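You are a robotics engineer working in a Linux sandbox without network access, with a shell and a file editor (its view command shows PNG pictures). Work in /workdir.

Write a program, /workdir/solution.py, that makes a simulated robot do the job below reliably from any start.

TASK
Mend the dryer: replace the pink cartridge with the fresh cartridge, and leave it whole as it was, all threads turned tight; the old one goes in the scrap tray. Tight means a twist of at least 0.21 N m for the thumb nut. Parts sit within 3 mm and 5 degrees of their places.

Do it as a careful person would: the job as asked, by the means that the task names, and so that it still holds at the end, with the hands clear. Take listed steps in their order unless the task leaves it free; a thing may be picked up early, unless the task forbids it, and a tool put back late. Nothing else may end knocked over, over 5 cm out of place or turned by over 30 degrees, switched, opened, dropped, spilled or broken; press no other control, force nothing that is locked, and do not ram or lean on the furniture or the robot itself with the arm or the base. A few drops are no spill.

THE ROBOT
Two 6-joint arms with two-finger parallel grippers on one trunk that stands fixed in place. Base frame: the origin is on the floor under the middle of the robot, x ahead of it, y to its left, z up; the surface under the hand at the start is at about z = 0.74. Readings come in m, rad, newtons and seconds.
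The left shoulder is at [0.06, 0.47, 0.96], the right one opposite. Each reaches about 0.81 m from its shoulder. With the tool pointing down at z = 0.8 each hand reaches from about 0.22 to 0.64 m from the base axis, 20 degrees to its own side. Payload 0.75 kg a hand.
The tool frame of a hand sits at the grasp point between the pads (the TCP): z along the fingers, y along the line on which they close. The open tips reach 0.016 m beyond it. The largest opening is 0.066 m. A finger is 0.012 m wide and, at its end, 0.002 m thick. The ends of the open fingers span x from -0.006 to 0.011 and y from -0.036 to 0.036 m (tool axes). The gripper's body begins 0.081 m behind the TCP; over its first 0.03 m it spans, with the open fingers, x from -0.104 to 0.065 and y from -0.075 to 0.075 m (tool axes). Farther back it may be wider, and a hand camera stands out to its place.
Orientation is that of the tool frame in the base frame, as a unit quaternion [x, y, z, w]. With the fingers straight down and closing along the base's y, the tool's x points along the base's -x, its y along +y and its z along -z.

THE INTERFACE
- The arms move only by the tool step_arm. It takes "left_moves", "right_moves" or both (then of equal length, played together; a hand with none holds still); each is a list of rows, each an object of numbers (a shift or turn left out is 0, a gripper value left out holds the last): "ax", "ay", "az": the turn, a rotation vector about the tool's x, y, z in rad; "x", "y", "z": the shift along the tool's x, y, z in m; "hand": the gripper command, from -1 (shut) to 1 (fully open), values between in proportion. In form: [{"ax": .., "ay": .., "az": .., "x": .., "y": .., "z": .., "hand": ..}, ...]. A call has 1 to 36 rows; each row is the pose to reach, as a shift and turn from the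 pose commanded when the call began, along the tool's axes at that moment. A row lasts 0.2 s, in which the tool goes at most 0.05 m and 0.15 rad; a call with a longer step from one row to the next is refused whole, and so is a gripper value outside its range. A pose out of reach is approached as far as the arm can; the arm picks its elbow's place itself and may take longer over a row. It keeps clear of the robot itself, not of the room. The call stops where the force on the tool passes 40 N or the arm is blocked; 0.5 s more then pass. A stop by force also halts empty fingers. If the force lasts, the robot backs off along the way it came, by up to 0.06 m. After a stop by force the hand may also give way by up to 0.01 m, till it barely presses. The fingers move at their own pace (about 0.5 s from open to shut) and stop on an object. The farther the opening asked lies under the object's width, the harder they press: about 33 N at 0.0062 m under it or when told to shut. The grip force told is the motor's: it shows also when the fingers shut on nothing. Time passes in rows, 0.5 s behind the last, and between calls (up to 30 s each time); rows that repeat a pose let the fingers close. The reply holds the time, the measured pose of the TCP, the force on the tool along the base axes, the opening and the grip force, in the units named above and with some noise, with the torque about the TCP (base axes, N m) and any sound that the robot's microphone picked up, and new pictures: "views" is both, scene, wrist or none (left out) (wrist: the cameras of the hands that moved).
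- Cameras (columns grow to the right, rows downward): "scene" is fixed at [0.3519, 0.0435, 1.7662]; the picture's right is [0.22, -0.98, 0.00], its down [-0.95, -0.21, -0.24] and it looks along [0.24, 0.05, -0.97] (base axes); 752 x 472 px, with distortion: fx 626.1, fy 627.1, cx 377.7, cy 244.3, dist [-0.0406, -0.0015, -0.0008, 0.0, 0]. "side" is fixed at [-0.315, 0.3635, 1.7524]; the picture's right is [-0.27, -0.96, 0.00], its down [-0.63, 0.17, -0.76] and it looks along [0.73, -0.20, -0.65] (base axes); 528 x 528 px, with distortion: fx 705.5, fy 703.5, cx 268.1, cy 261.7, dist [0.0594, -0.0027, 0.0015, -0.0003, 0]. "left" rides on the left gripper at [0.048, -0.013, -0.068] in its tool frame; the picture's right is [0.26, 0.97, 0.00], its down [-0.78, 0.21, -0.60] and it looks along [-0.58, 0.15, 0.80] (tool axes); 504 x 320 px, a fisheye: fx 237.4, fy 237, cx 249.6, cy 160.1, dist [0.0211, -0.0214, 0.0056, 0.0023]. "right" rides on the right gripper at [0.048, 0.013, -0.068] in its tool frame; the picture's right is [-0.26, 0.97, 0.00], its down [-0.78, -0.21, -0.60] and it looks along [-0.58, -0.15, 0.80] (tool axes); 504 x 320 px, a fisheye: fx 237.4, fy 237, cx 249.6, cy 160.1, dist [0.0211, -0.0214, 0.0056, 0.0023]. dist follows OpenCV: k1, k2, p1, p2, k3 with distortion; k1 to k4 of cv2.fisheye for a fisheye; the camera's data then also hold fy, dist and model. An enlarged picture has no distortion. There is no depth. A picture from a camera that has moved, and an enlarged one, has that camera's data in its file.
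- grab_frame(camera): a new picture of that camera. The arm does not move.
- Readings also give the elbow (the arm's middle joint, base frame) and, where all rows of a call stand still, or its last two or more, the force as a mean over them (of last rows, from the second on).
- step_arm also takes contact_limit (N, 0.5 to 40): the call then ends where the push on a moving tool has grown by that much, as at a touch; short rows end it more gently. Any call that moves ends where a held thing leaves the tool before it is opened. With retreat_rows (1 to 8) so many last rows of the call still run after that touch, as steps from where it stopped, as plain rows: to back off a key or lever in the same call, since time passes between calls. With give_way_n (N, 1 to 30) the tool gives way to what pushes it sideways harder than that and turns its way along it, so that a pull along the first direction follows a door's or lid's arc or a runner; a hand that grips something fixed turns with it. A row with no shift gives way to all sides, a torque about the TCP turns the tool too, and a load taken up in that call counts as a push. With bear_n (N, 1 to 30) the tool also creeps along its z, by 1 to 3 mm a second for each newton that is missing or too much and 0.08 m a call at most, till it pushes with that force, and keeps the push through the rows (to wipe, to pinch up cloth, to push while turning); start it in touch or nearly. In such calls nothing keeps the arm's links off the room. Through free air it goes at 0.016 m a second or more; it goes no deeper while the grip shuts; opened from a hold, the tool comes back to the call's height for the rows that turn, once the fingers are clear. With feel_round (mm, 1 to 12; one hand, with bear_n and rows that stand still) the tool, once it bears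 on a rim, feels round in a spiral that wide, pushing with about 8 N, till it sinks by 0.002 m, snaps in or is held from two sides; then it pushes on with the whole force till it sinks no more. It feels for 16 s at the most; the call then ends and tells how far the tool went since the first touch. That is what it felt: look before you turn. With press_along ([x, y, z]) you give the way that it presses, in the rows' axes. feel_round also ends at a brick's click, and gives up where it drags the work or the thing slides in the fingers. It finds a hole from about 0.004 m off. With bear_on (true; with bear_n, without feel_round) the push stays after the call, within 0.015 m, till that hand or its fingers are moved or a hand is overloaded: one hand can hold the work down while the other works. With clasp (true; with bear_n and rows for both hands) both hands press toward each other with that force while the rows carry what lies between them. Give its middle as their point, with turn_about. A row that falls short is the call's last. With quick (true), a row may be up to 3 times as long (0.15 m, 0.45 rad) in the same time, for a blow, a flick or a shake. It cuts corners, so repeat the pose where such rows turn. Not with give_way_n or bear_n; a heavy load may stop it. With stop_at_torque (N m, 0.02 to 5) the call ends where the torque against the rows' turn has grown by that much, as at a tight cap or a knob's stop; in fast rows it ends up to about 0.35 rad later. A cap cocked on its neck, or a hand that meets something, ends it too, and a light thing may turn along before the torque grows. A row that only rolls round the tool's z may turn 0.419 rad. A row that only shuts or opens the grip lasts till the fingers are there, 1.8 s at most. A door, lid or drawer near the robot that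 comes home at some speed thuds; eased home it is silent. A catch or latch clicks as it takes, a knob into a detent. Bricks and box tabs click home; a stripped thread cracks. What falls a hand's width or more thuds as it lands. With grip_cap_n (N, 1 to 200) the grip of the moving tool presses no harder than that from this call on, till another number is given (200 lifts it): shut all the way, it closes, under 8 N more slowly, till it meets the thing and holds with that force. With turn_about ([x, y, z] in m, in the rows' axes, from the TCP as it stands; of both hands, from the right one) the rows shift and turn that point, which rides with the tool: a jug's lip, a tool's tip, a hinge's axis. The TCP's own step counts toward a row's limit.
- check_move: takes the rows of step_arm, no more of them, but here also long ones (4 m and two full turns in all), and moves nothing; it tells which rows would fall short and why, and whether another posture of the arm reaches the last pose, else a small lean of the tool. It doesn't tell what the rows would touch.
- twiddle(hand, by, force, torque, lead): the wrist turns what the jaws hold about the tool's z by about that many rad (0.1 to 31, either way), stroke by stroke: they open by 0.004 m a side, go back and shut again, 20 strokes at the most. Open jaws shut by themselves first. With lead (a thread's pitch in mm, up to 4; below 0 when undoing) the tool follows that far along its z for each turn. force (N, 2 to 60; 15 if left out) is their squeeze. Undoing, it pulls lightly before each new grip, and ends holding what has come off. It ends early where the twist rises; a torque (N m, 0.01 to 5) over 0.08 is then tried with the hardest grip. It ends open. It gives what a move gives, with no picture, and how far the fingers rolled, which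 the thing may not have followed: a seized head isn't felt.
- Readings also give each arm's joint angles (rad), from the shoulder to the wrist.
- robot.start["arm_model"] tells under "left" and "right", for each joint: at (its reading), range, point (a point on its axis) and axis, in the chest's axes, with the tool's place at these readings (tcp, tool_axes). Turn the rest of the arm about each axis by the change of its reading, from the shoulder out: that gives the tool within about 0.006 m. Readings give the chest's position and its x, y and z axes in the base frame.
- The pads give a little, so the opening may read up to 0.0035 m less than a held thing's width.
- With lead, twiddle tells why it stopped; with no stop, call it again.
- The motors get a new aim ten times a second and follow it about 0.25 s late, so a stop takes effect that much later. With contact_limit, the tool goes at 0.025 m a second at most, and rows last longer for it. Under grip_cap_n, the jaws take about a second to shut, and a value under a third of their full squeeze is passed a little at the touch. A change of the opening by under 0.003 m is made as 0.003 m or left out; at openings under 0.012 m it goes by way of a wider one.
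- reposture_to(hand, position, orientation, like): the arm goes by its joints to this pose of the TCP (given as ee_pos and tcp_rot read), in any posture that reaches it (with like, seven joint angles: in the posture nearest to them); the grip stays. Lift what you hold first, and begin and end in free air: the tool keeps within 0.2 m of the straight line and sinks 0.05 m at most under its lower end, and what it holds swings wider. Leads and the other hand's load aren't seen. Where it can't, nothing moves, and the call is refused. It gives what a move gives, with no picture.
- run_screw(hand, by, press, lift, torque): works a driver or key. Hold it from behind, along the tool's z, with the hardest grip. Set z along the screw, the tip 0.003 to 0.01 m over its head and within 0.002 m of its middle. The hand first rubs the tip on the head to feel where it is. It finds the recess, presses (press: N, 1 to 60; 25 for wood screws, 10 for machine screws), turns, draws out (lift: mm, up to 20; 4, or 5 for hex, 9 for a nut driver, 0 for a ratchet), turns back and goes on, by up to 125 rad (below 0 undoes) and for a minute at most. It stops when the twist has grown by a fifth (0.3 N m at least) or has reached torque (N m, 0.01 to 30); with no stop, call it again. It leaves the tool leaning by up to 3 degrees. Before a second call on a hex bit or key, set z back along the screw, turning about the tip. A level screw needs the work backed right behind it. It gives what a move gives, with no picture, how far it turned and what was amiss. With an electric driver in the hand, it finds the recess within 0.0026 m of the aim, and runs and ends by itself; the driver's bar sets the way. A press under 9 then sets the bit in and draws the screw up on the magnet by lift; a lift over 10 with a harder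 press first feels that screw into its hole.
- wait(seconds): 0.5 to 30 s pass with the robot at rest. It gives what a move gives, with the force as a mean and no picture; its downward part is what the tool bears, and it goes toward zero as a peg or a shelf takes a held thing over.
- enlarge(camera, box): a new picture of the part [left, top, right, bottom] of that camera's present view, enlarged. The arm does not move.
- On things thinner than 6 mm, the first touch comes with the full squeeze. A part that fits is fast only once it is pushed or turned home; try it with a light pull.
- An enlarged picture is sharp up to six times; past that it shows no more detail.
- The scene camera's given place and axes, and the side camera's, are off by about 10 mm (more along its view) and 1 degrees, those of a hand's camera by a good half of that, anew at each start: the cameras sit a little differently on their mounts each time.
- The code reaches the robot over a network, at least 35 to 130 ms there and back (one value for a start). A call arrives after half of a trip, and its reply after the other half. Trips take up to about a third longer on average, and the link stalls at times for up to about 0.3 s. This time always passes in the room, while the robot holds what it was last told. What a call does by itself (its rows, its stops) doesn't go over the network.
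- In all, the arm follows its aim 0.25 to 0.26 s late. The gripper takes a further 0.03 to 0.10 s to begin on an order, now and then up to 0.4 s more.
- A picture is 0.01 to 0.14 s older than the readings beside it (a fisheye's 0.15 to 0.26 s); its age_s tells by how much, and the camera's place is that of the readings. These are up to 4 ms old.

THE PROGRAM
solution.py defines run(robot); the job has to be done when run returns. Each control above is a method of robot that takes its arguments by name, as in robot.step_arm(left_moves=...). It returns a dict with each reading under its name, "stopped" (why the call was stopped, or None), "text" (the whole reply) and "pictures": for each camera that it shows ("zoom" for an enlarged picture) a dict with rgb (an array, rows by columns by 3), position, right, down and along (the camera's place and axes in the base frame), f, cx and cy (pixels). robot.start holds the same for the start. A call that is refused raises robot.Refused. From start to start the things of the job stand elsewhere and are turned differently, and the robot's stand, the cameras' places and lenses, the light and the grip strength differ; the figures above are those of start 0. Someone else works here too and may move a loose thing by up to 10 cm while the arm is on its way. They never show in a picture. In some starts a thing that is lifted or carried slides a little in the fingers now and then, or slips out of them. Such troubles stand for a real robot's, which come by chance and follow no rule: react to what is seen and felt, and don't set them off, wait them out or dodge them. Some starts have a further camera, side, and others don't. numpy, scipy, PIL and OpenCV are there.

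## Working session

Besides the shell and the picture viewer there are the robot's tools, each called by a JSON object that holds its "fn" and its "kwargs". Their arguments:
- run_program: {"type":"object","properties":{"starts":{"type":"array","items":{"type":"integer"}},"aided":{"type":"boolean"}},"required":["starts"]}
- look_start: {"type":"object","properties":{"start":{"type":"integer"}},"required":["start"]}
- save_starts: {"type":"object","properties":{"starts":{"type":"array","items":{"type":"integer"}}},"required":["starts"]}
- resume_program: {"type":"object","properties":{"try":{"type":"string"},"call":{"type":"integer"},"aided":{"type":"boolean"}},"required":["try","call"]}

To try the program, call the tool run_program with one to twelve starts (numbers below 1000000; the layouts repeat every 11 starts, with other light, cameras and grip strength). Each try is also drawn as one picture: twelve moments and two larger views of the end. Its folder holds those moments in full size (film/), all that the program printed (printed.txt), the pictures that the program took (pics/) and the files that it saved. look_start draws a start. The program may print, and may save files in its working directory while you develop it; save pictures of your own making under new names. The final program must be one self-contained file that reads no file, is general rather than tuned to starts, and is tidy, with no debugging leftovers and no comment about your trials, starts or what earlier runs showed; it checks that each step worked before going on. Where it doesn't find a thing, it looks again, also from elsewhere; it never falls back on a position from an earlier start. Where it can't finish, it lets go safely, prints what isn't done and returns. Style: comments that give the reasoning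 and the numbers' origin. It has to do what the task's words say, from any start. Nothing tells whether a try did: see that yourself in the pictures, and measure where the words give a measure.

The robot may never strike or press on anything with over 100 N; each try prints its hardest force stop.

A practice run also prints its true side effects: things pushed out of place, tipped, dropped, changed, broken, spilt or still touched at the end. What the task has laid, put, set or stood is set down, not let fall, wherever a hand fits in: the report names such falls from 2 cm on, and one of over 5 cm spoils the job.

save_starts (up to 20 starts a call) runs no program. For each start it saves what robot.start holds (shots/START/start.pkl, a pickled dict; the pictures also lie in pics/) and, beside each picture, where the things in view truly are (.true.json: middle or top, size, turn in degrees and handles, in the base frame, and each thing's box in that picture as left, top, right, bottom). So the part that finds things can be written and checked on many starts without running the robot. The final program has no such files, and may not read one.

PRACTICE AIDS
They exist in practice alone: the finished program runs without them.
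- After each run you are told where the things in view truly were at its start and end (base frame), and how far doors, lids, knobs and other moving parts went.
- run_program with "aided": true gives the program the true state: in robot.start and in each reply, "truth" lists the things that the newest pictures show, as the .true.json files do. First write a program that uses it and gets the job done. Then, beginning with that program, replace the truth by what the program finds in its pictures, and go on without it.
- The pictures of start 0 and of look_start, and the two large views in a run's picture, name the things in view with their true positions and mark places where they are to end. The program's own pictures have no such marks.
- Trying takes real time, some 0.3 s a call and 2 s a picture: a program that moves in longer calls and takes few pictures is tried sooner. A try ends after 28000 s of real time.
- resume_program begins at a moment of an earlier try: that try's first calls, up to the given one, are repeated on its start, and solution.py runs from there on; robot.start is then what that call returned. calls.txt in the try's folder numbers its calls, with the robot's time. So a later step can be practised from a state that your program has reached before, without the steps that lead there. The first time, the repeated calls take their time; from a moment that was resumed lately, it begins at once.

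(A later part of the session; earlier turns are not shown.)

```bash
cd /workdir && cat src/a_head.py src/b_shapes.py src/c_vision.py
```

```text
"""Change the cartridge of the gas dryer.

Nut, lid and jacket come off the dryer's rod and are stood on free table; the pink
cartridge goes to the tray, the fresh one onto the rod, and the rest back on.

The arm's readings are millimetres and degrees off, far more than the play of the
parts on the rod.  So each grip and each fit is aimed with the hand's own camera:
the outline of a known shape is laid over the picture, and that tells where the
thing lies as seen from the fingers.  Lengths are in m and angles in rad, except
that shapes are written in mm.
"""
import itertools
from collections import namedtuple

import cv2
import numpy as np
from numpy.linalg import inv, norm
from scipy.spatial import ConvexHull
from scipy.spatial.transform import Rotation

UP = np.array([0.0, 0.0, 1.0])
TABLE_Z = 0.74  # from the robot's description


class Trouble(Exception):
    """A step did not work out; the text says which."""


# ---------------------------------------------------------------- poses

def frame(rotation=None, position=(0, 0, 0)):
    pose = np.eye(4)
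    if rotation is not None:
        pose[:3, :3] = rotation
    pose[:3, 3] = position
    return pose


def turn(vector):
    return cv2.Rodrigues(np.asarray(vector, float))[0]


def turn_vector(rotation):
    return Rotation.from_matrix(rotation).as_rotvec()


def twist(step):
    """The pose for six numbers: a shift and a rotation vector."""
    return frame(turn(step[3:]), step[:3])


def untwist(pose):
    return np.r_[pose[:3, 3], turn_vector(pose[:3, :3])]


def apply(pose, points):
    return points @ pose[:3, :3].T + pose[:3, 3]


def moved(pose, shift):
    return frame(pose[:3, :3], pose[:3, 3] + shift)


def standing(position, yaw=0.0):
    return frame(turn(UP * yaw), position)


def carry_over(pose):
    """The matrix that takes a small twist from the frame at pose to the outer frame."""
    rotation = pose[:3, :3]
    lever = np.cross(pose[:3, 3], rotation.T).T
    return np.block([[rotation, lever], [np.zeros((3, 3)), rotation]])


def spread(*deviations):
    return np.diag(np.square(deviations))


def angle_between(a, b):
    return np.arctan2(norm(np.cross(a, b)), np.dot(a, b))


def swing(a, b):
    """The least rotation that takes the direction a to b."""
    axis = np.cross(a, b)
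    return turn(axis / max(norm(axis), 1e-9) * angle_between(a, b))


def carried(pose, before, after):
    """A pose moved along with a round part, whose turn about its own axis does not matter."""
    rotation = swing(before[:3, 2], after[:3, 2])
    return frame(rotation @ pose[:3, :3], after[:3, 3] + rotation @ (pose[:3, 3] - before[:3, 3]))


# ---------------------------------------------------------------- shapes

# An ink tells how the inside of a piece differs from what lies around it, as weights
# of red, green and blue.  ANY takes each change of colour, as bare metal and glass need.
ANY, DARK, YELLOW = (0, 0, 0), (-0.33, -0.33, -0.33), (0.5, 0, -0.5)


class Piece:
    """A convex solid or a flat face, given in mm.  With no ink, it is not looked for."""

    def __init__(self, points, ink=None, clear=False):
        self.points = np.asarray(points, float) / 1000
        self.ink = ink
        flat = np.linalg.matrix_rank(self.points - self.points[0], 1e-6) < 3
        self.faces = None if flat else np.unique(ConvexHull(self.points).equations.round(7), axis=0)
        self.opaque = not flat and not clear
        self.cut = np.zeros(len(self.points), bool)  # corners where the real thing goes on

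    def hides(self, points, eye, slack):
        """Which points lie behind this piece, shrunk by slack, as seen from the eye."""
        outside = self.faces[:, :3] @ eye + self.faces[:, 3] + slack
        closing = (points - eye) @ self.faces[:, :3].T
        with np.errstate(divide="ignore", invalid="ignore"):
            at = -outside / closing
        enters = np.where(closing < 0, at, 0).max(1).clip(0)
        leaves = np.where(closing > 0, at, 1).min(1).clip(max=1)
        return enters < leaves

    def distance(self, points):
        return (points @ self.faces[:, :3].T + self.faces[:, 3]).max(-1)

    def raised(self, height, inked=True):
        return Piece((self.points + UP * height) * 1000, self.ink if inked else None, not self.opaque)


def lathe(profile, ink=None, sides=24, clear=False):
    """A round piece about z, from (radius, height) pairs; a single pair makes a disc."""
    angles = np.arange(sides) * 2 * np.pi / sides
    return Piece([(r * np.cos(a), r * np.sin(a), z) for r, z in profile for a in angles], ink, clear)


def block(xs, ys, zs, ink=None, rounding=0.0):
    corners = np.array(list(itertools.product(xs, ys, zs)), float)
    ways = np.array([w for w in itertools.product((-1, 0, 1), repeat=3) if any(w)], float)
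    ways /= norm(ways, axis=1)[:, None]
    points = [corner + rounding * (way - out) for corner, out in zip(corners, np.sign(corners - corners.mean(0)))
              for way in ways if (way * out >= 0).all()]
    return Piece(np.unique(points, axis=0), ink)


def fingers(gap, whole=False):
    """The fingers in the tool frame: their last 26 mm, which are plain wedges and were
    measured in the hand camera's picture, or a hull that holds them up to the body."""
    root = ([(x, y, -75) for x in (-26, 26) for y in (6, 40)] if whole
            else [(x, y, -10) for x in (-10.8, 13.3) for y in (2.7, 13.3)])
    wedge = np.array([(x, y, 16) for x in (-1.7, 8.3) for y in (0, 1.6)] + root) + (0, gap * 500, 0)
    pair = [Piece(wedge * (1, side, 1), DARK) for side in (1, -1)]
    for finger in pair:
        finger.cut[4:] = True
    return pair


# All shapes stand on z = 0.  Their sizes were measured in enlarged pictures.
NUT = [lathe([(8.8, 0), (8.8, 3)]), lathe([(16, 3), (16, 16)], DARK, sides=12),
       lathe([(16, 16)], ANY, sides=12), lathe([(4.25, 16)], ANY)]
NUT_UNDERSIDE = [lathe([(8.8, 0), (8.8, 3)], ANY), lathe([(4.7, 0)], ANY), lathe([(16, 3)], ANY, sides=12)]
LID = [lathe([(23, 0), (24.5, 2), (24.5, 6)]), lathe([(29, 6), (29, 12), (28, 14.5)], ANY),
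       lathe([(28, 14.5)], ANY), lathe([(14, 14.5), (14, 28)], ANY), lathe([(14, 28)], ANY),
       lathe([(4.5, 28)], ANY)]
LID_UNDERSIDE = [lathe([(23, 0), (24.5, 2), (24.5, 6)], ANY), lathe([(23, 0)], ANY), lathe([(4.5, 0)], ANY),
                 lathe([(29, 6)], ANY)]
JACKET = [lathe([(27.8, 0), (27.8, 90)], ANY, clear=True), lathe([(27.8, 90)], ANY), lathe([(24.9, 90)], ANY)]
JACKET_UNDERSIDE = [lathe([(27.8, 0)], ANY), lathe([(24.9, 0)], ANY)]
CARTRIDGE = [lathe([(20.4, 0), (20.4, 7)], ANY), lathe([(20, 7), (20, 68)], ANY),
             lathe([(20.4, 68), (20.4, 75)], ANY), lathe([(20.4, 75)], ANY), lathe([(5.75, 75)], ANY)]
CARTRIDGE_UNDERSIDE = [lathe([(20.4, 0)], ANY), lathe([(5.75, 0)], ANY)]
BASE = [block((-44.8, 44.8), (-44.8, 44.8), (0, 24), DARK, rounding=2.7),
        block((44, 66.1), (-11.2, 11.2), (3.2,), ANY), block((-66.1, -44), (-11.2, 11.2), (3.2,), ANY),
        lathe([(24.3, 24), (24.3, 28.4), (22.5, 31)]), lathe([(22.5, 31)], ANY),
        lathe([(4, 31), (4, 144.2), (3, 146)], ANY), lathe([(3, 146)], ANY)]
DRYER_HULL = [block((-45, 45), (-45, 45), (0, 24)), block((-66, 66), (-11, 11), (0, 7)),  # base and tabs
              block((-29, 29), (45, 76), (0, 19)),                                        # nozzles
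              lathe([(24.3, 24), (24.3, 31)]),
              lathe([(14, 31), (14, 146)])]  # the rod, too thick to slip between the points of a gripper
NOZZLE_TIPS = np.array([(-0.022, 0.065, 0), (0.022, 0.065, 0)])
TRAY = [block((-65, 65), (-60, 60), (0, 35), YELLOW, rounding=3)]
TRAY_HULL = [wall for side in (1, -1) for wall in (block((61 * side, 65 * side), (-60, 60), (0, 35)),
                                                   block((-65, 65), (56 * side, 60 * side), (0, 35)))]
TRUNK = [block((-300, 180), (-600, 600), (700, 835))] + [block((-20, 140), (y - 80, y + 80), (835, 1020))
                                                         for y in (-470, 470)]  # slab and shoulders
ROD_TOP, TRAY_FLOOR = 0.146, 0.004

# How far a part may be from where it is believed to be: shifts and turns about its middle, base axes.
SEEN_CLOSE = spread(0.002, 0.002, 0.001, 0.005, 0.005, 0.03)
SEEN_FROM_AFAR = spread(0.008, 0.008, 0.001, 0.005, 0.005, 0.08)
ON_THE_ROD = spread(0.0012, 0.0012, 0.004, 0.015, 0.015, 0.03)
LEANING = spread(0.008, 0.008, 0.006, 0.15, 0.15, 0.15)


class Part:
    """A loose, round part.  seat is the height of its foot on the dryer; pinches tell at what height
    of it the fingers take it and how wide it is there, upright and fallen.  rests are the tilts in which
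    it can lie on a table, stages those in which it may be let go on its way back to upright."""

    def __init__(self, name, shape, underside, seat, pinches, rests=(0, 90), stages=()):
        self.name, self.upper, self.underside, self.seat, self.pinches = name, shape, underside, seat, pinches
        self.rests, self.stages, self.either_end = np.radians(rests), np.radians(stages), max(rests) < 180
        self.hull = [Piece(piece.points * 1000) for piece in shape if piece.faces is not None]
        self.skin = np.vstack([piece.points for piece in self.hull])
        self.radius, self.height = norm(self.skin[:, :2], axis=1).max(), self.skin[:, 2].max()
        self.bore = norm(shape[-1].points[0, :2])
        self.pose, self.doubt = None, SEEN_FROM_AFAR  # in the base frame, as last seen
        self.on_rod = self.lost = False
        self.unproven = []  # poses that a search has given and no grip has borne out

    def shape(self, pose=None):
        return self.upper + self.underside * int((self.pose if pose is None else pose)[2, 2] < 0.5)

    @property
    def fallen(self):
        return bool(self.pose[2, 2] < 0.5)

    @property
    def grip(self):
        return self.pinches[-self.fallen][0]

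    @property
    def width(self):
        return self.pinches[-self.fallen][1]

    def middle(self, pose=None):
        return apply(self.pose if pose is None else pose, UP * self.height / 2)

    def misses(self, pose):
        """How often a search has given this pose in vain; the same spot with another axis counts half."""
        return sum(1 if (abs if self.either_end else float)(pose[:3, 2] @ wrong[:3, 2]) > 0.9 else 0.5
                   for wrong in self.unproven if norm(self.middle(pose) - self.middle(wrong)) < 0.025)

    def own_doubt(self, pose, doubt):
        """A doubt in the part's own frame, with the turn about its axis left open."""
        into = carry_over(inv(pose) @ frame(None, self.middle(pose)))
        return into @ doubt @ into.T + spread(0, 0, 0, 0, 0, 0.5)

    def resting(self, spot, tilt=0.0, heading=0.0):
        """The pose with its middle over the spot and its lowest point at the spot's height."""
        pose = frame(turn(UP * heading) @ turn([0, tilt, 0]))
        return moved(pose, spot - np.r_[self.middle(pose)[:2], apply(pose, self.skin)[:, 2].min()])


# ---------------------------------------------------------------- laying a shape over a picture

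Outline = namedtuple("Outline", "points normals inks")
Fit = namedtuple("Fit", "pose spread score")  # pose: of the shape in the camera's frame
# Scores: a bare table gets 0.1, a shiny or clear part in poor light 0.25, and most things 0.4 to 0.7.
SEEN, CLEAR, SURE = 0.2, 0.3, 0.4
COARSE, FINE = (8, 4, 2, 1, 0.7), (2, 1, 0.7)


class View:
    """An enlarged picture, which is free of distortion."""

    def __init__(self, picture, pose=None):
        self.rgb = picture["rgb"].astype(np.float32)
        self.size = np.array(self.rgb.shape[1::-1])
        self.f, self.centre = picture["f"], np.array([picture["cx"], picture["cy"]])
        axes = np.column_stack([picture["right"], picture["down"], picture["along"]])
        self.pose = frame(Rotation.from_matrix(axes).as_matrix(), picture["position"]) if pose is None else pose
        # Divided by the brightness around it, an edge counts the same in light and shade;
        # the 30 grey levels keep the grain of black areas from counting as edges.
        light = cv2.GaussianBlur(self.rgb.mean(2), (0, 0), 25)[..., None] + 30
        self.sharp = cv2.GaussianBlur(self.rgb, (0, 0), 0.8) / light
        self.soft = cv2.GaussianBlur(self.sharp, (0, 0), 2.0)

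    def project(self, points):
        return self.f * points[..., :2] / points[..., 2:] + self.centre

    def warmth(self, points):
        """Red less blue at points of the camera's frame, as a share of the picture's brightness."""
        red, _, blue = sample(self.rgb, self.project(points[None]))[0].T
        return (red - blue) / (np.median(self.rgb[::4, ::4, 1]) + 30)

    def ray(self, pixels):
        flat = (np.asarray(pixels, float) - self.centre) / self.f
        return np.concatenate([flat, np.ones_like(flat[..., :1])], -1)


def sample(image, pixels):
    pixels = pixels.astype(np.float32)
    return cv2.remap(image, pixels[..., 0], pixels[..., 1], cv2.INTER_LINEAR, borderMode=cv2.BORDER_REPLICATE)


def outline(view, shape, pose, blockers, spacing=5.0):
    """Points along the visible rims of a shape, with the outward direction in the picture.
    Blockers are (pose, shape) pairs, in the camera's frame too, that may stand in front."""
    found = [np.zeros((0, 8))]
    for piece in shape:
        corners = apply(pose, piece.points)
        if piece.ink is None or corners[:, 2].min() < 0.01:
            continue
        if piece.faces is None and abs(corners[0] @ pose[:3, 2]) < 0.2 * norm(corners[0]):
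            continue  # seen edge on, a face only repeats the solid's outline
        pixels = view.project(corners)
        first = cv2.convexHull(pixels.astype(np.float32), returnPoints=False)[:, 0]
        second = np.roll(first, -1)
        sides = pixels[second] - pixels[first]
        ends = np.r_[0, np.cumsum(norm(sides, axis=1))]
        along = np.arange(spacing / 2, ends[-1], spacing)
        side = np.searchsorted(ends, along) - 1
        a, b, length = first[side], second[side], np.diff(ends)[side]
        share = (along - ends[side]) / length
        share = share * corners[a, 2] / (share * corners[a, 2] + (1 - share) * corners[b, 2])
        points = piece.points[a] + share[:, None] * (piece.points[b] - piece.points[a])
        at = view.project(apply(pose, points))
        seen = ((at > 3) & (at < view.size - 4)).all(1) & ~(piece.cut[a] & piece.cut[b])
        normals = np.c_[sides[side, 1], -sides[side, 0]] / length[:, None]
        found.append(np.c_[points, normals, np.tile(piece.ink, (len(points), 1))][seen])
    found = np.vstack(found)
    # A shape's own pieces are shrunk so as not to hide their rims; others are grown for safety.
    for where, pieces, slack in [(pose, shape, 0.0003)] + [(*blocker, -0.001) for blocker in blockers]:
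        to_blocker = inv(where)
        for piece in pieces:
            if piece.opaque:
                found = found[~piece.hides(apply(to_blocker @ pose, found[:, :3]), to_blocker[:3, 3], slack)]
    return Outline(found[:, :3], found[:, 3:5], found[:, 5:])


def contrast(inside, outside, inks):
    step = inside - outside
    inked = np.einsum("ijk,ik->ij", step, inks).clip(0)
    return np.where(inks.any(1)[:, None], inked, np.sqrt(np.einsum("ijk,ijk->ij", step, step)) / 1.5)


def edges_across(view, pixels, rim, reach):
    """For each point of a rim, the four best edges within reach px: offset and merit (0 to 1)."""
    offsets = np.arange(-reach - 1, reach + 1.01, 0.5)
    across = pixels[:, None] + rim.normals[:, None] * offsets[:, None]
    tangent = (rim.normals[:, ::-1] * (-1, 1))[:, None]
    colours = sum(sample(view.sharp, across + tangent * k) for k in (-1.5, 0, 1.5)) / 3
    strength = contrast(colours[:, :-2], colours[:, 2:], rim.inks)
    before, here, after = strength[:, :-2], strength[:, 1:-1], strength[:, 2:]
    # A step of 5 % counts half: that is about twice the grain.
    merit = ((here >= after) & (here > before)) * here**2 / (here**2 + 0.05**2) * (1 + np.tanh(here / 0.3)) / 2
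    peak = offsets[2:-2] + 0.25 * ((before - after) / np.minimum(before - 2 * here + after, -1e-6)).clip(-1, 1)
    best = np.argsort(-merit, axis=1)[:, :4]
    return np.take_along_axis(peak, best, 1), np.take_along_axis(merit, best, 1)


def slide(view, shape, pose, blockers, reach):
    """Slides the outline over the picture by up to reach px: the best (merit, pose)."""
    rim = outline(view, shape, pose, blockers, 7.0)
    if len(rim.points) < 12:
        return 0.0, pose
    rim = Outline(*(values[::len(values) // 120 + 1] for values in rim))
    pixels = view.project(apply(pose, rim.points))
    shifts = np.array(list(itertools.product(np.arange(-reach, reach + 1, 3.0), repeat=2)))
    at, out = pixels[:, None] + shifts, rim.normals[:, None] * 2.5
    merit = np.tanh(contrast(sample(view.soft, at - out), sample(view.soft, at + out), rim.inks) / 0.15).mean(0)
    middle = pixels.mean(0)
    return merit.max(), frame(swing(view.ray(middle), view.ray(middle + shifts[merit.argmax()]))) @ pose


def snap(view, shape, pose, blockers, expected, doubt, widths):
    """Draws the outline onto the picture's edges, from each of the widths (px) in turn.
    The expected pose and its covariance settle whatever the edges leave open."""
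    stiffness = inv(doubt)
    for width in widths:
        rim = outline(view, shape, pose, blockers)
        if len(rim.points) < 15:
            return Fit(pose, doubt, 0.0)
        points = apply(pose, rim.points)
        offsets, merit = edges_across(view, view.project(points), rim, 3 * width + 2)
        pull = np.c_[rim.normals, -(rim.normals * points[:, :2]).sum(1) / points[:, 2]] * view.f / points[:, 2:]
        pull = pull @ pose[:3, :3]
        slope = np.c_[pull, np.cross(rim.points, pull)]
        astray, step = untwist(inv(expected) @ pose), np.zeros(6)
        for narrowing in np.linspace(1.3, 0.8, 6):
            like = merit * np.exp(-0.5 * ((offsets - (slope @ step)[:, None]) / (width * narrowing))**2)
            weight = like / (like.sum(1, keepdims=True) + 0.1) / (1 + width**2 / 2)
            firmness = slope.T @ (slope * weight.sum(1)[:, None]) + stiffness
            step = np.linalg.solve(firmness, slope.T @ (weight * offsets).sum(1) - stiffness @ astray)
        pose = pose @ twist(step)
    support = (merit * np.exp(-0.5 * (offsets - (slope @ step)[:, None])**2)).max(1)
    astray += step
    # The score is the share of the outline that lies on edges, less a little for straying
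    # and a lot for straying by more than four deviations.
    strayed = astray @ stiffness @ astray
    return Fit(pose, inv(firmness), support.sum() / (len(support) + 5) - 0.004 * strayed - 0.015 * max(0, strayed - 16))


def collar_agrees(view, pose):
    """Whether the nut's brass collar shows at its foot and not at its top, as far as those are in sight.
    Brass has a warmth of 0.3 and more; the black knob stays under 0.15, even in warm light."""
    rings = lathe([(6.7, 1), (6.7, 18)]).points
    rings = rings[~NUT[1].hides(rings, inv(pose)[:3, 3], 0)]
    return np.mean((view.warmth(apply(pose, rings)) > 0.22) == (rings[:, 2] < 0.01)) > 0.65


def match(view, shape, expected, doubt, blockers=(), tries=8, reach=30):
    """The best fit from the expected pose and from poses scattered around it.  Rims that run side by side
    can catch each other's edges, so the best fit is then shaken, most where the picture holds it least."""
    dice = np.random.default_rng(0)

    def scattered(pose, covariance):
        return pose @ twist(np.linalg.cholesky(covariance) @ dice.normal(size=6))

    def better(best, start, widths):
        fit = snap(view, shape, start, blockers, expected, doubt, widths)
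        return fit if fit.score > best.score else best

    starts = [expected] + [scattered(expected, doubt) for _ in range(tries)]
    slid = sorted((slide(view, shape, start, blockers, reach) for start in starts), key=lambda s: -s[0])
    best = Fit(expected, doubt, 0.0)
    for start in [expected] + [pose for _, pose in slid[:5]]:
        best = better(best, start, COARSE)
        if tries:
            best = better(best, start, FINE)
    for shake in (20, 40, 10) * 5 * bool(tries):  # in deviations of the fit, which are some 0.2 px
        best = better(best, scattered(best.pose, inv(inv(best.spread) / shake**2 + inv(doubt))), FINE)
    return best
```

```bash
cd /workdir && cat src/d_arm.py src/e_room.py
```

```text
# ---------------------------------------------------------------- the arms

class Chain:
    """The six moving joints: waist, shoulder, elbow, forearm, wrist, roll."""

    def __init__(self, start, side):
        model = start["arm_model"][side]
        chest = frame(np.transpose(start["chest axes"]), start["chest position"])
        self.used = norm(model["axis"], axis=1) > 0.5
        self.rest = np.array(model["at"])[self.used]
        self.axes = np.array(model["axis"])[self.used] @ chest[:3, :3].T
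        self.axes /= norm(self.axes, axis=1)[:, None]
        self.pivots = apply(chest, np.array(model["point"])[self.used])
        self.shoulder = self.pivots[1]
        axes = Rotation.from_matrix(chest[:3, :3] @ np.transpose(model["tool_axes"])).as_matrix()
        self.tool = frame(axes, apply(chest, np.array(model["tcp"])))
        self.low, self.high = np.transpose(model["range"])[:, self.used]
        self.low[2] = 0.42     # the elbow is straight at 0.2, where the arm can't be steered
        self.high[1] -= 0.025  # the shoulder's command runs this far ahead of it, and has to stay in range
        self.waist_way, self.roll_way = np.sign([self.axes[0] @ UP, self.axes[5] @ self.tool[:3, 2]])  # the arms mirror

    def unfold(self, joints):
        """The tool's pose, and its shift and turn for a turn of each joint."""
        pose, axes, pivots = np.eye(4), [], []
        for axis, pivot, angle in zip(self.axes, self.pivots, joints - self.rest):
            axes.append(pose[:3, :3] @ axis)
            pivots.append(apply(pose, pivot))
            rotation = turn(axis * angle)
            pose = pose @ frame(rotation, pivot - rotation @ pivot)
        pose = pose @ self.tool
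        return pose, np.vstack([np.cross(axes, pose[:3, 3] - pivots).T, np.transpose(axes)])

    def pose(self, joints):
        return self.unfold(joints)[0]

    def solve(self, goal, joints):
        """The joints near the given ones that come closest to the goal.  A radian counts
        as only 0.1 m, so that at the end of its reach the tool leans before it falls short."""
        weights = np.array([1, 1, 1, 0.1, 0.1, 0.1])
        for _ in range(25):
            pose, slopes = self.unfold(joints)
            miss = weights * np.r_[goal[:3, 3] - pose[:3, 3], turn_vector(goal[:3, :3] @ pose[:3, :3].T)]
            slopes = slopes * weights[:, None]
            for _ in range(2):
                step = np.linalg.solve(slopes.T @ slopes + 1e-6 * np.eye(6), slopes.T @ miss)
                at_stop = ((joints <= self.low) & (step < 0)) | ((joints >= self.high) & (step > 0))
                slopes = slopes * ~at_stop
            joints = np.clip(joints + step / max(1, abs(step).max() / 0.5), self.low, self.high)
            if abs(step).max() < 1e-4:
                break
        return joints


Sighting = namedtuple("Sighting", "score pose error doubt")


class Hand:
    """One arm with its gripper and camera.  All poses here are the best guess of true ones."""

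    ROW = ("x", "y", "z", "ax", "ay", "az")
    UNKNOWN = spread(0.006, 0.006, 0.008, 0.05, 0.05, 0.05)  # the readings' error, as the description gives it

    def __init__(self, robot, side):
        self.robot, self.side = robot, side
        self.chain = Chain(robot.start, side)
        self.take_readings(robot.start)
        self.command = self.joints.copy()
        picture = robot.start["pictures"][side]
        self.lens = picture["f"], picture["cx"], picture["cy"]
        self.eye, self.eye_known = inv(self.read) @ View(picture).pose, False
        self.error = np.zeros(6)  # shift and turn about the TCP, base axes, from the read pose to the true one
        self.fixes = []           # (joints, error, its covariance) as the camera has found them
        self.knocks = []          # poses in which the hand was stopped; it is not planned into them again
        self.part = self.hold = None  # what is in the fingers, and its pose in the tool frame

    def take_readings(self, reply):
        def reading(name):
            return np.array(reply[f"{self.side}_{name}"], float)
        # The joints' angles are rounded to 1 mrad; the position, told to 0.1 mm, refines them.
        joints = reading("joint angles")[self.chain.used]
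        pose, slopes = self.chain.unfold(joints)
        self.joints = joints + np.linalg.pinv(slopes[:3]) @ (reading("ee_pos") - pose[:3, 3])
        self.read = self.chain.pose(self.joints)
        self.gap, self.torque = float(reading("finger_gap")), reading("ft_torque")
        self.borne = reading("ft_force")[2]  # friction alone makes this up to 5 N

    def slack(self):
        """A joint sticks until its command is this far ahead of it (measured by moving each one
        to and fro).  The shoulder's friction grows with the arm's weight on it, so with the reach."""
        reach = norm((self.read[:3, 3] - self.chain.shoulder)[:2])
        return np.array([4.0, 24 * reach, 7.0, 2.0, 3.0, 4.5]) / 1000

    # ---- where the hand truly is

    def corrected(self, read, error=None):
        error = self.error if error is None else error
        return frame(turn(error[3:]) @ read[:3, :3], read[:3, 3] + error[:3])

    @property
    def pose(self):
        return self.corrected(self.read)

    @property
    def camera(self):
        return self.pose @ self.eye

    def pose_at(self, joints):
        return self.corrected(self.chain.pose(joints))

    def joints_for(self, goal, near):
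        return self.chain.solve(self.corrected(goal, -self.error), near)

    def nearest_fix(self, joints):
        """The error found in the most similar posture, and how far it can be trusted in this one.
        The error changes by about 4 mm and 0.03 rad per radian of the joints, hardly with the roll."""
        if not self.fixes:
            return np.zeros(6), self.UNKNOWN
        apart = [norm((joints - fix[0]) * (1, 1, 1, 1, 1, 0.15)) for fix in self.fixes]
        index = np.argmin(apart - 0.01 * np.arange(len(apart)))  # the newer, the better
        shift, tilt = 0.0005 + 0.006 * min(apart[index], 1.2), 0.003 + 0.04 * min(apart[index], 1.2)
        return self.fixes[index][1], self.fixes[index][2] + spread(shift, shift, shift, tilt, tilt, tilt)

    # ---- seeing

    def look(self, half_width=0.5, below=0.0):
        """A picture from the top edge of the fisheye, which looks along the fingers, down to
        a little below its middle; both measures are in radians from that middle."""
        self.take_readings(self.robot.wait(seconds=0.5))  # the picture is up to 0.26 s old
        self.check_hold(None)
        f, cx, cy = self.lens
        box = [cx - half_width * f, 0, cx + half_width * f, cy + below * f]
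        return View(self.robot.enlarge(camera=self.side, box=[int(v) for v in box])["pictures"]["zoom"])

    def find_eye(self):
        """The camera sits some 5 mm off its told place; the fingers in its picture give the true one."""
        for gap in (0.066, 0.045, 0.03):
            self.open(gap)
            fit = match(self.look(0.6, 0.3), fingers(self.gap), inv(self.eye),
                        spread(0.006, 0.006, 0.006, 0.004, 0.004, 0.004), tries=12, reach=45)
            if fit.score > 0.5:
                self.eye, self.eye_known = inv(fit.pose), True
                return
        raise Trouble(f"the {self.side} camera does not make out its fingers")

    def in_the_way(self, others=()):
        """What may hide something from the camera: the fingers, their load, and other (pose, shape)s."""
        blockers = [(inv(self.eye), fingers(self.gap, whole=True))]
        if self.part:
            blockers.append((inv(self.eye) @ self.hold, self.part.hull))
        return blockers + [(inv(self.camera) @ pose, shape) for pose, shape in others]

    def sight(self, view, shape, pose, doubt, others=(), anchor=None, **search):
        """Looks for a shape near a pose that is known up to the covariance doubt.  What the picture
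        shows amiss is shared out between the thing and the hand by how unsure each one is.
        With an anchor, only the place of that point of the shape is trusted, not its tilt."""
        expected = inv(self.camera) @ pose
        effect = -carry_over(inv(pose) @ frame(None, self.pose[:3, 3]))
        own = self.nearest_fix(self.joints)[1]
        fit = match(view, shape, expected, doubt + effect @ own @ effect.T, self.in_the_way(others), **search)
        if fit.score < CLEAR:  # once more, as if the hand were as unsure as at the start
            unsure = own + self.UNKNOWN
            wider = match(view, shape, expected, doubt + effect @ unsure @ effect.T, self.in_the_way(others),
                          tries=32, reach=45)
            if wider.score > fit.score + 0.05:
                fit, own = wider, unsure
        both = doubt + effect @ own @ effect.T
        if anchor is not None:
            there = fit.pose @ frame(None, anchor)
            fit = Fit(carried(fit.pose, there, frame(expected[:3, :3], there[:3, 3])), both, fit.score)
        pose = pose @ twist(doubt @ inv(both) @ untwist(inv(expected) @ fit.pose))
        tool = pose @ inv(fit.pose) @ inv(self.eye)
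        gain = own @ effect.T @ inv(both)
        error = np.r_[tool[:3, 3] - self.read[:3, 3], turn_vector(tool[:3, :3] @ self.read[:3, :3].T)]
        return Sighting(fit.score, pose, error, own - gain @ (both - fit.spread) @ gain.T)

    def believe(self, sighting):
        self.error = sighting.error
        self.fixes.append((self.joints, sighting.error, sighting.doubt))

    # ---- moving

    def send(self, rows, **options):
        try:
            reply = self.robot.step_arm(**{f"{self.side}_moves": rows}, **options)
        except self.robot.Refused as refusal:
            raise Trouble(f"a move of the {self.side} arm was refused: {refusal}") from None
        self.take_readings(reply)
        if reply["stopped"]:
            self.command = self.joints.copy()  # after a stop the robot aims at where it is
        return reply["stopped"]

    def follow(self, path):
        """Goes through joint positions, each joint's command ahead by its slack.  What the arm
        has stayed behind beyond that is sag, and is written off."""
        path = [joints for a, b in zip([self.joints] + path, path)
                for joints in np.linspace(a, b, int(self.rows_apart(self.chain.pose(a), self.chain.pose(b)) / 1.15) + 2)[1:]]
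        for first in range(0, len(path), 20):
            slack = self.slack()
            self.command = self.joints + np.clip(self.command - self.joints, -slack, slack)
            origin, at, rows = inv(self.chain.pose(self.command)), self.joints, []
            for joints in path[first:first + 20]:
                moves = abs(joints - at) > 0.001  # the encoders count in steps of 1.5 mrad
                self.command = np.where(moves, joints + np.sign(joints - at) * slack, self.command)
                at = np.where(moves, joints, at)
                rows.append(dict(zip(self.ROW, untwist(origin @ self.chain.pose(self.command)).tolist())))
            self.check_hold(self.send(rows + rows[-1:]))

    def check_hold(self, stopped):
        if self.part and (self.gap < self.part.width - 0.008 or "left the tool" in (stopped or "")):
            part, self.part = self.part, None
            part.pose = self.pose @ self.hold
            raise Trouble(f"the {part.name} slipped out")
        if stopped:
            self.knocks.append(self.pose)
            raise Trouble(f"the {self.side} arm was stopped: {stopped}")

    def straight(self, joints, goal, stride):
        """The joint positions along a straight line, stride m or 0.1 rad apart at most."""
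        start = self.pose_at(joints)
        shift, rotation = goal[:3, 3] - start[:3, 3], turn_vector(goal[:3, :3] @ start[:3, :3].T)
        count = int(max(norm(shift) / stride, norm(rotation) / 0.1)) + 1
        path = [joints]
        for share in np.arange(1, count + 1) / count:
            between = frame(turn(rotation * share) @ start[:3, :3], start[:3, 3] + shift * share)
            path.append(self.joints_for(between, path[-1]))
        return path[1:]

    @staticmethod
    def rows_apart(a, b):
        """In rows of 0.03 m and 0.11 rad, which leaves room for the slack within the robot's limits."""
        step = untwist(inv(a) @ b)
        return max(norm(step[:3]) / 0.03, norm(step[3:]) / 0.11)

    def thinned(self, path):
        """Leaves out what positions it can."""
        poses, kept = [self.chain.pose(joints) for joints in path], []
        last = self.read
        for joints, pose, following in zip(path, poses, poses[1:]):
            if self.rows_apart(last, following) > 1:
                kept.append(joints)
                last = pose
        return kept + path[-1:]

    def line(self, goal, stride=0.01):
        self.follow(self.straight(self.joints, goal, stride))

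    def creep(self, shift, point, pressing=False):
        """Shifts a point of the tool frame by a few mm.  A turn of the aim comes out some 3 mrad wrong,
        which is 1 mm at the finger tips.  So the aim is only shifted, as far as it takes to drag
        the joints through their slack and along."""
        slack = self.slack()
        ahead = np.clip(self.command - self.joints, -slack, slack)
        if not pressing:  # in free air, a longer lead is more likely misjudged than real
            self.command += 0.3 * (self.joints + ahead - self.command)
        aim, slopes = self.chain.unfold(self.command)
        per_shift = np.linalg.pinv(slopes)[:, :3]
        effect = slopes[:3] + np.cross(slopes[3:].T, aim[:3, :3] @ point).T
        step = np.zeros(3)
        for _ in range(200):
            pull = ahead + per_shift @ step
            step += 0.2 * (shift - effect @ (pull - np.clip(pull, -slack, slack)))
        self.command = self.chain.solve(moved(aim, step), self.command)
        self.check_hold(self.send([dict(zip(self.ROW, (step @ aim[:3, :3]).tolist()))] * 2))

    def miss(self, goal, point):
        return apply(goal, point) - apply(self.pose, point)

    def settle(self, goal, point=np.array([0, 0, 0.013]), within=0.0007):
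        """Nudges the hand until a point of the tool frame, else the middle of the pads, is at its goal,
        or as near to it as the joints' stops allow."""
        goal = self.pose_at(self.joints_for(goal, self.joints))
        for attempt in range(7):
            if self.borne > 10:  # something bears the hand, and it would only drag on that
                goal = moved(goal, UP * (0.002 - self.miss(goal, point)[2]).clip(0))
            miss, askew = self.miss(goal, point), norm(turn_vector(goal[:3, :3] @ self.pose[:3, :3].T))
            if norm(miss) > 0.006 or askew > (0.04 if attempt else 0.02):
                self.line(goal)
            elif norm(miss[:2]) > within or abs(miss[2]) > 0.0015:
                self.creep(miss, point)
            else:
                return

    def relax(self):
        """Takes the push out of the arm by aiming at where it is."""
        row = untwist(inv(self.chain.pose(self.command)) @ self.read)
        self.command = self.joints.copy()
        self.check_hold(self.send([dict(zip(self.ROW, row.tolist()))] * 2))

    def roll(self, angle, stride=0.4, **options):
        """Turns the tool about its z and nothing else; tells why it stopped, if it did."""
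        count = int(abs(angle) / stride) + 1
        self.command[5] += angle * self.chain.roll_way
        return self.send([{"az": angle * (i + 1) / count} for i in range(count)], **options)

    def open(self, gap):
        self.part = self.hold = None
        if abs(gap - self.gap) > 0.002:
            self.send([{"hand": float(np.clip(gap / 0.033 - 1, -1, 1))}])

    def shut(self):
        self.send([{"hand": -1.0}])


# ---------------------------------------------------------------- the table from above

class Survey:
    """A picture from above, laid flat on the table in cells of 2.5 mm."""

    CELL, CORNER, CELLS = 0.0025, np.array([0.05, -0.6]), (440, 700)

    def __init__(self, view):
        self.view = view
        self.grid = self.CORNER + self.CELL * np.dstack(np.indices(self.CELLS))
        pixels = view.project(apply(inv(view.pose), np.dstack([self.grid, np.full(self.CELLS, TABLE_Z)])))
        self.seen = ((pixels > 1) & (pixels < view.size - 2)).all(2)
        self.rgb = sample(cv2.GaussianBlur(view.rgb, (0, 0), 0.8), pixels)
        red, green, blue = np.log(self.rgb + 8).transpose(2, 0, 1)
        # Colours are taken as ratios to the table's, which fills most of the space
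        # in front of the robot; that takes out the light and the camera's cast.
        colour = np.dstack([red - green, blue - green, green])
        ahead = self.seen & (abs(self.grid - (0.5, 0.15)) < (0.2, 0.3)).all(2)
        table = np.median(colour[ahead if ahead.any() else self.seen], 0)
        self.red, self.blue, self.light = (colour - table).transpose(2, 0, 1)
        self.yellow = self.seen & (self.blue < -0.27) & (self.red > 0.15) & (self.light > -0.4)
        self.azure, self.pink = (self.blue > 0.3) & (self.red < -0.1), (self.red > 0.35) & (self.blue > -0.3)
        # Glare makes the table as white as paper, but it has no edges.  So the bare table
        # is every smooth patch that on the whole has the table's colour.
        smooth = cv2.GaussianBlur(colour * (2, 2, 1), (0, 0), 1.0)
        self.steep = norm(np.dstack(np.gradient(smooth, axis=(0, 1))), axis=2)
        count, patches = cv2.connectedComponents(((self.steep < 0.04) & self.seen).astype(np.uint8), connectivity=4)
        self.bare = np.zeros(self.CELLS, bool)
        for label in np.flatnonzero(np.bincount(patches.ravel(), minlength=count)[1:] > 400) + 1:
            patch = patches == label
            if abs(np.median(self.red[patch])) < 0.09 and abs(np.median(self.blue[patch])) < 0.12:
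                self.bare |= patch & (self.blue > -0.25) & (self.light > -1.0)
        self.room = cv2.distanceTransform(self.bare.astype(np.uint8), cv2.DIST_L2, 5) * self.CELL

    def share(self, mask, inner, outer):
        """For each cell, the share of the ring around it that the mask covers."""
        reach = int(outer / self.CELL)
        radius = norm(np.indices((2 * reach + 1,) * 2) - reach, axis=0) * self.CELL
        ring = ((radius >= inner) & (radius <= outer)).astype(np.float32)
        return cv2.filter2D(mask.astype(np.float32), -1, ring / ring.sum())

    def changes(self, earlier):
        """Where the picture differs from an earlier one of the same camera by more than grain and soft
        shadows do.  Even the clear jacket darkens the table by a tenth."""
        step = cv2.GaussianBlur(np.log((self.rgb + 30) / (earlier.rgb + 30)), (0, 0), 1.0)
        shade = cv2.medianBlur((128 + 200 * step).clip(0, 255).astype(np.uint8), 51) / 200 - 0.64
        step = norm(step - shade, axis=2)
        return (step > 0.04 + 4 * np.median(step[earlier.bare])) & self.seen

    def disc(self, radius):
        return cv2.getStructuringElement(cv2.MORPH_ELLIPSE, (2 * round(radius / self.CELL) + 1,) * 2)

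    def hidden(self, things, margin=0.005):
        """The cells that (pose, shape)s hide from the camera."""
        cover, eye = np.zeros(self.CELLS, np.uint8), self.view.pose[:3, 3]
        for pose, shape in things:
            for piece in shape:
                rays = apply(pose, piece.points) - eye
                spots = eye[:2] + rays[:, :2] * (TABLE_Z - eye[2]) / np.minimum(rays[:, 2:], -0.005)
                cells = ((spots.clip(-20, 20) - self.CORNER) / self.CELL).astype(np.int32)
                cv2.fillConvexPoly(cover, cv2.convexHull(cells[:, ::-1].copy()), 1)
        return cv2.dilate(cover, self.disc(margin)) > 0

    def foreign(self, things):
        """The cells within 10 mm of what is not bare table, a thin line, or one of the things with its shadow."""
        rest = (~self.bare & ~self.hidden(things, 0.035)).astype(np.uint8)
        return cv2.dilate(cv2.erode(rest, self.disc(0.005)), self.disc(0.015)) > 0

    def table_top(self):
        """The cells well inside the table's outline."""
        corners = cv2.convexHull(cv2.findNonZero(self.bare.astype(np.uint8)))
        return cv2.erode(cv2.fillConvexPoly(np.zeros(self.CELLS, np.uint8), corners, 1), self.disc(0.015)) > 0

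    def walls(self, square):
        """Walls along the table's far edges, which run along the axes of this pose."""
        ways = [axis * np.sign(axis[0]) for axis in square[:3, :2].T]
        return [Piece([1000 * (((self.grid[self.bare] @ way[:2]).max() + depth) * way + along * np.cross(UP, way) + height * UP)
                       for depth in (0, 0.3) for along in (-1, 1) for height in (0.7, 1.4)]) for way in ways]

    def peaks(self, merit, apart, height, count):
        """The foot points of things that show at this height where the merit is highest."""
        places, eye = [], self.view.pose[:3, 3]
        while len(places) < count and merit.max() > 0.01:
            spot = self.grid[np.unravel_index(merit.argmax(), self.CELLS)]
            merit = merit * (norm(self.grid - spot, axis=2) > apart)
            places.append(np.r_[spot + (eye[:2] - spot) * height / (eye[2] - TABLE_Z), TABLE_Z])
        return places

    def islands(self, mask, radius, height, count=3):
        """The best places for a patch of the mask with bare table around it, unlike the leaflet's drawings."""
        mask = mask & self.seen
        merit = self.share(mask, 0, radius) - self.share(mask, radius + 0.02, radius + 0.045)
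        return self.peaks(merit * self.share(self.bare, radius + 0.025, radius + 0.05)**2, radius + 0.02, height, count)

    def find(self, shape, places, yaws=(0.0,)):
        """The pose at one of the places in which the shape fits the picture best, or None."""
        to_camera, doubt = inv(self.view.pose), spread(0.015, 0.015, 0.002, 0.01, 0.01, 0.2)
        fits = [match(self.view, shape, to_camera @ standing(place, yaw), doubt, tries=0, reach=12)
                for place in places for yaw in yaws]
        best = max(fits, key=lambda fit: fit.score, default=None)
        if best is None or best.score < 0.2:
            return None
        pose = self.view.pose @ best.pose
        return standing(np.r_[pose[:2, 3], TABLE_Z], np.arctan2(pose[1, 0], pose[0, 0]))

    def leaflet(self, dryer):
        """A wedge that holds the leaflet, the nearest large white sheet: it rises from its foot
        by 0.27 m over 0.19 m.  An empty list if there is none."""
        white = self.seen & ~self.bare & (self.light > -0.3) & (self.red > 0.07) & (self.blue > -0.15)
        sheet = cv2.morphologyEx(white.astype(np.uint8), cv2.MORPH_OPEN, np.ones((5, 5), np.uint8))
        sheet = cv2.morphologyEx(sheet, cv2.MORPH_CLOSE, np.ones((5, 5), np.uint8))
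        edges = []
        for contour in cv2.findContours(sheet, cv2.RETR_EXTERNAL, cv2.CHAIN_APPROX_SIMPLE)[0]:
            if cv2.contourArea(contour) * self.CELL**2 < 0.02:
                continue
            filled = cv2.fillPoly(np.zeros_like(sheet), [contour], 1)
            core = cv2.erode(filled, np.ones((13, 13), np.uint8))  # drops the lid where it seems to touch
            cells = np.argwhere(filled & cv2.dilate(core, np.ones((15, 15), np.uint8))).astype(np.int32)
            if len(cells):
                corners = self.CORNER + self.CELL * cv2.approxPolyDP(cv2.convexHull(cells), 8, True)[:, 0]
                edges += [(a, b) for a, b in zip(corners, np.roll(corners, -1, 0)) if norm(a - b) > 0.15]
        if not edges:
            return []
        a, b = min(edges, key=lambda edge: norm(np.linspace(*edge, 20) - dryer[:2], axis=1).min())
        along = np.r_[b - a, 0] / norm(b - a)
        back = np.cross(UP, along) * np.sign(np.cross(UP, along)[:2] @ (a - dryer[:2]))
        ends = np.r_[a, TABLE_Z] - 0.01 * along, np.r_[b, TABLE_Z] + 0.01 * along
        return [Piece([1000 * (end + depth * back + height * UP) for end in ends
                       for depth, height in ((0, 0), (0.19, 0.27), (0.25, 0.27), (0.25, 0))])]

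    @classmethod
    def at(cls, values, positions):
        """What a map of the cells holds at these places; beyond its border, nothing."""
        cells = np.round((positions[..., :2] - cls.CORNER) / cls.CELL).astype(int)
        inside = ((cells >= 0) & (cells < cls.CELLS)).all(-1)
        return values[cells[..., 0] * inside, cells[..., 1] * inside] * inside
```

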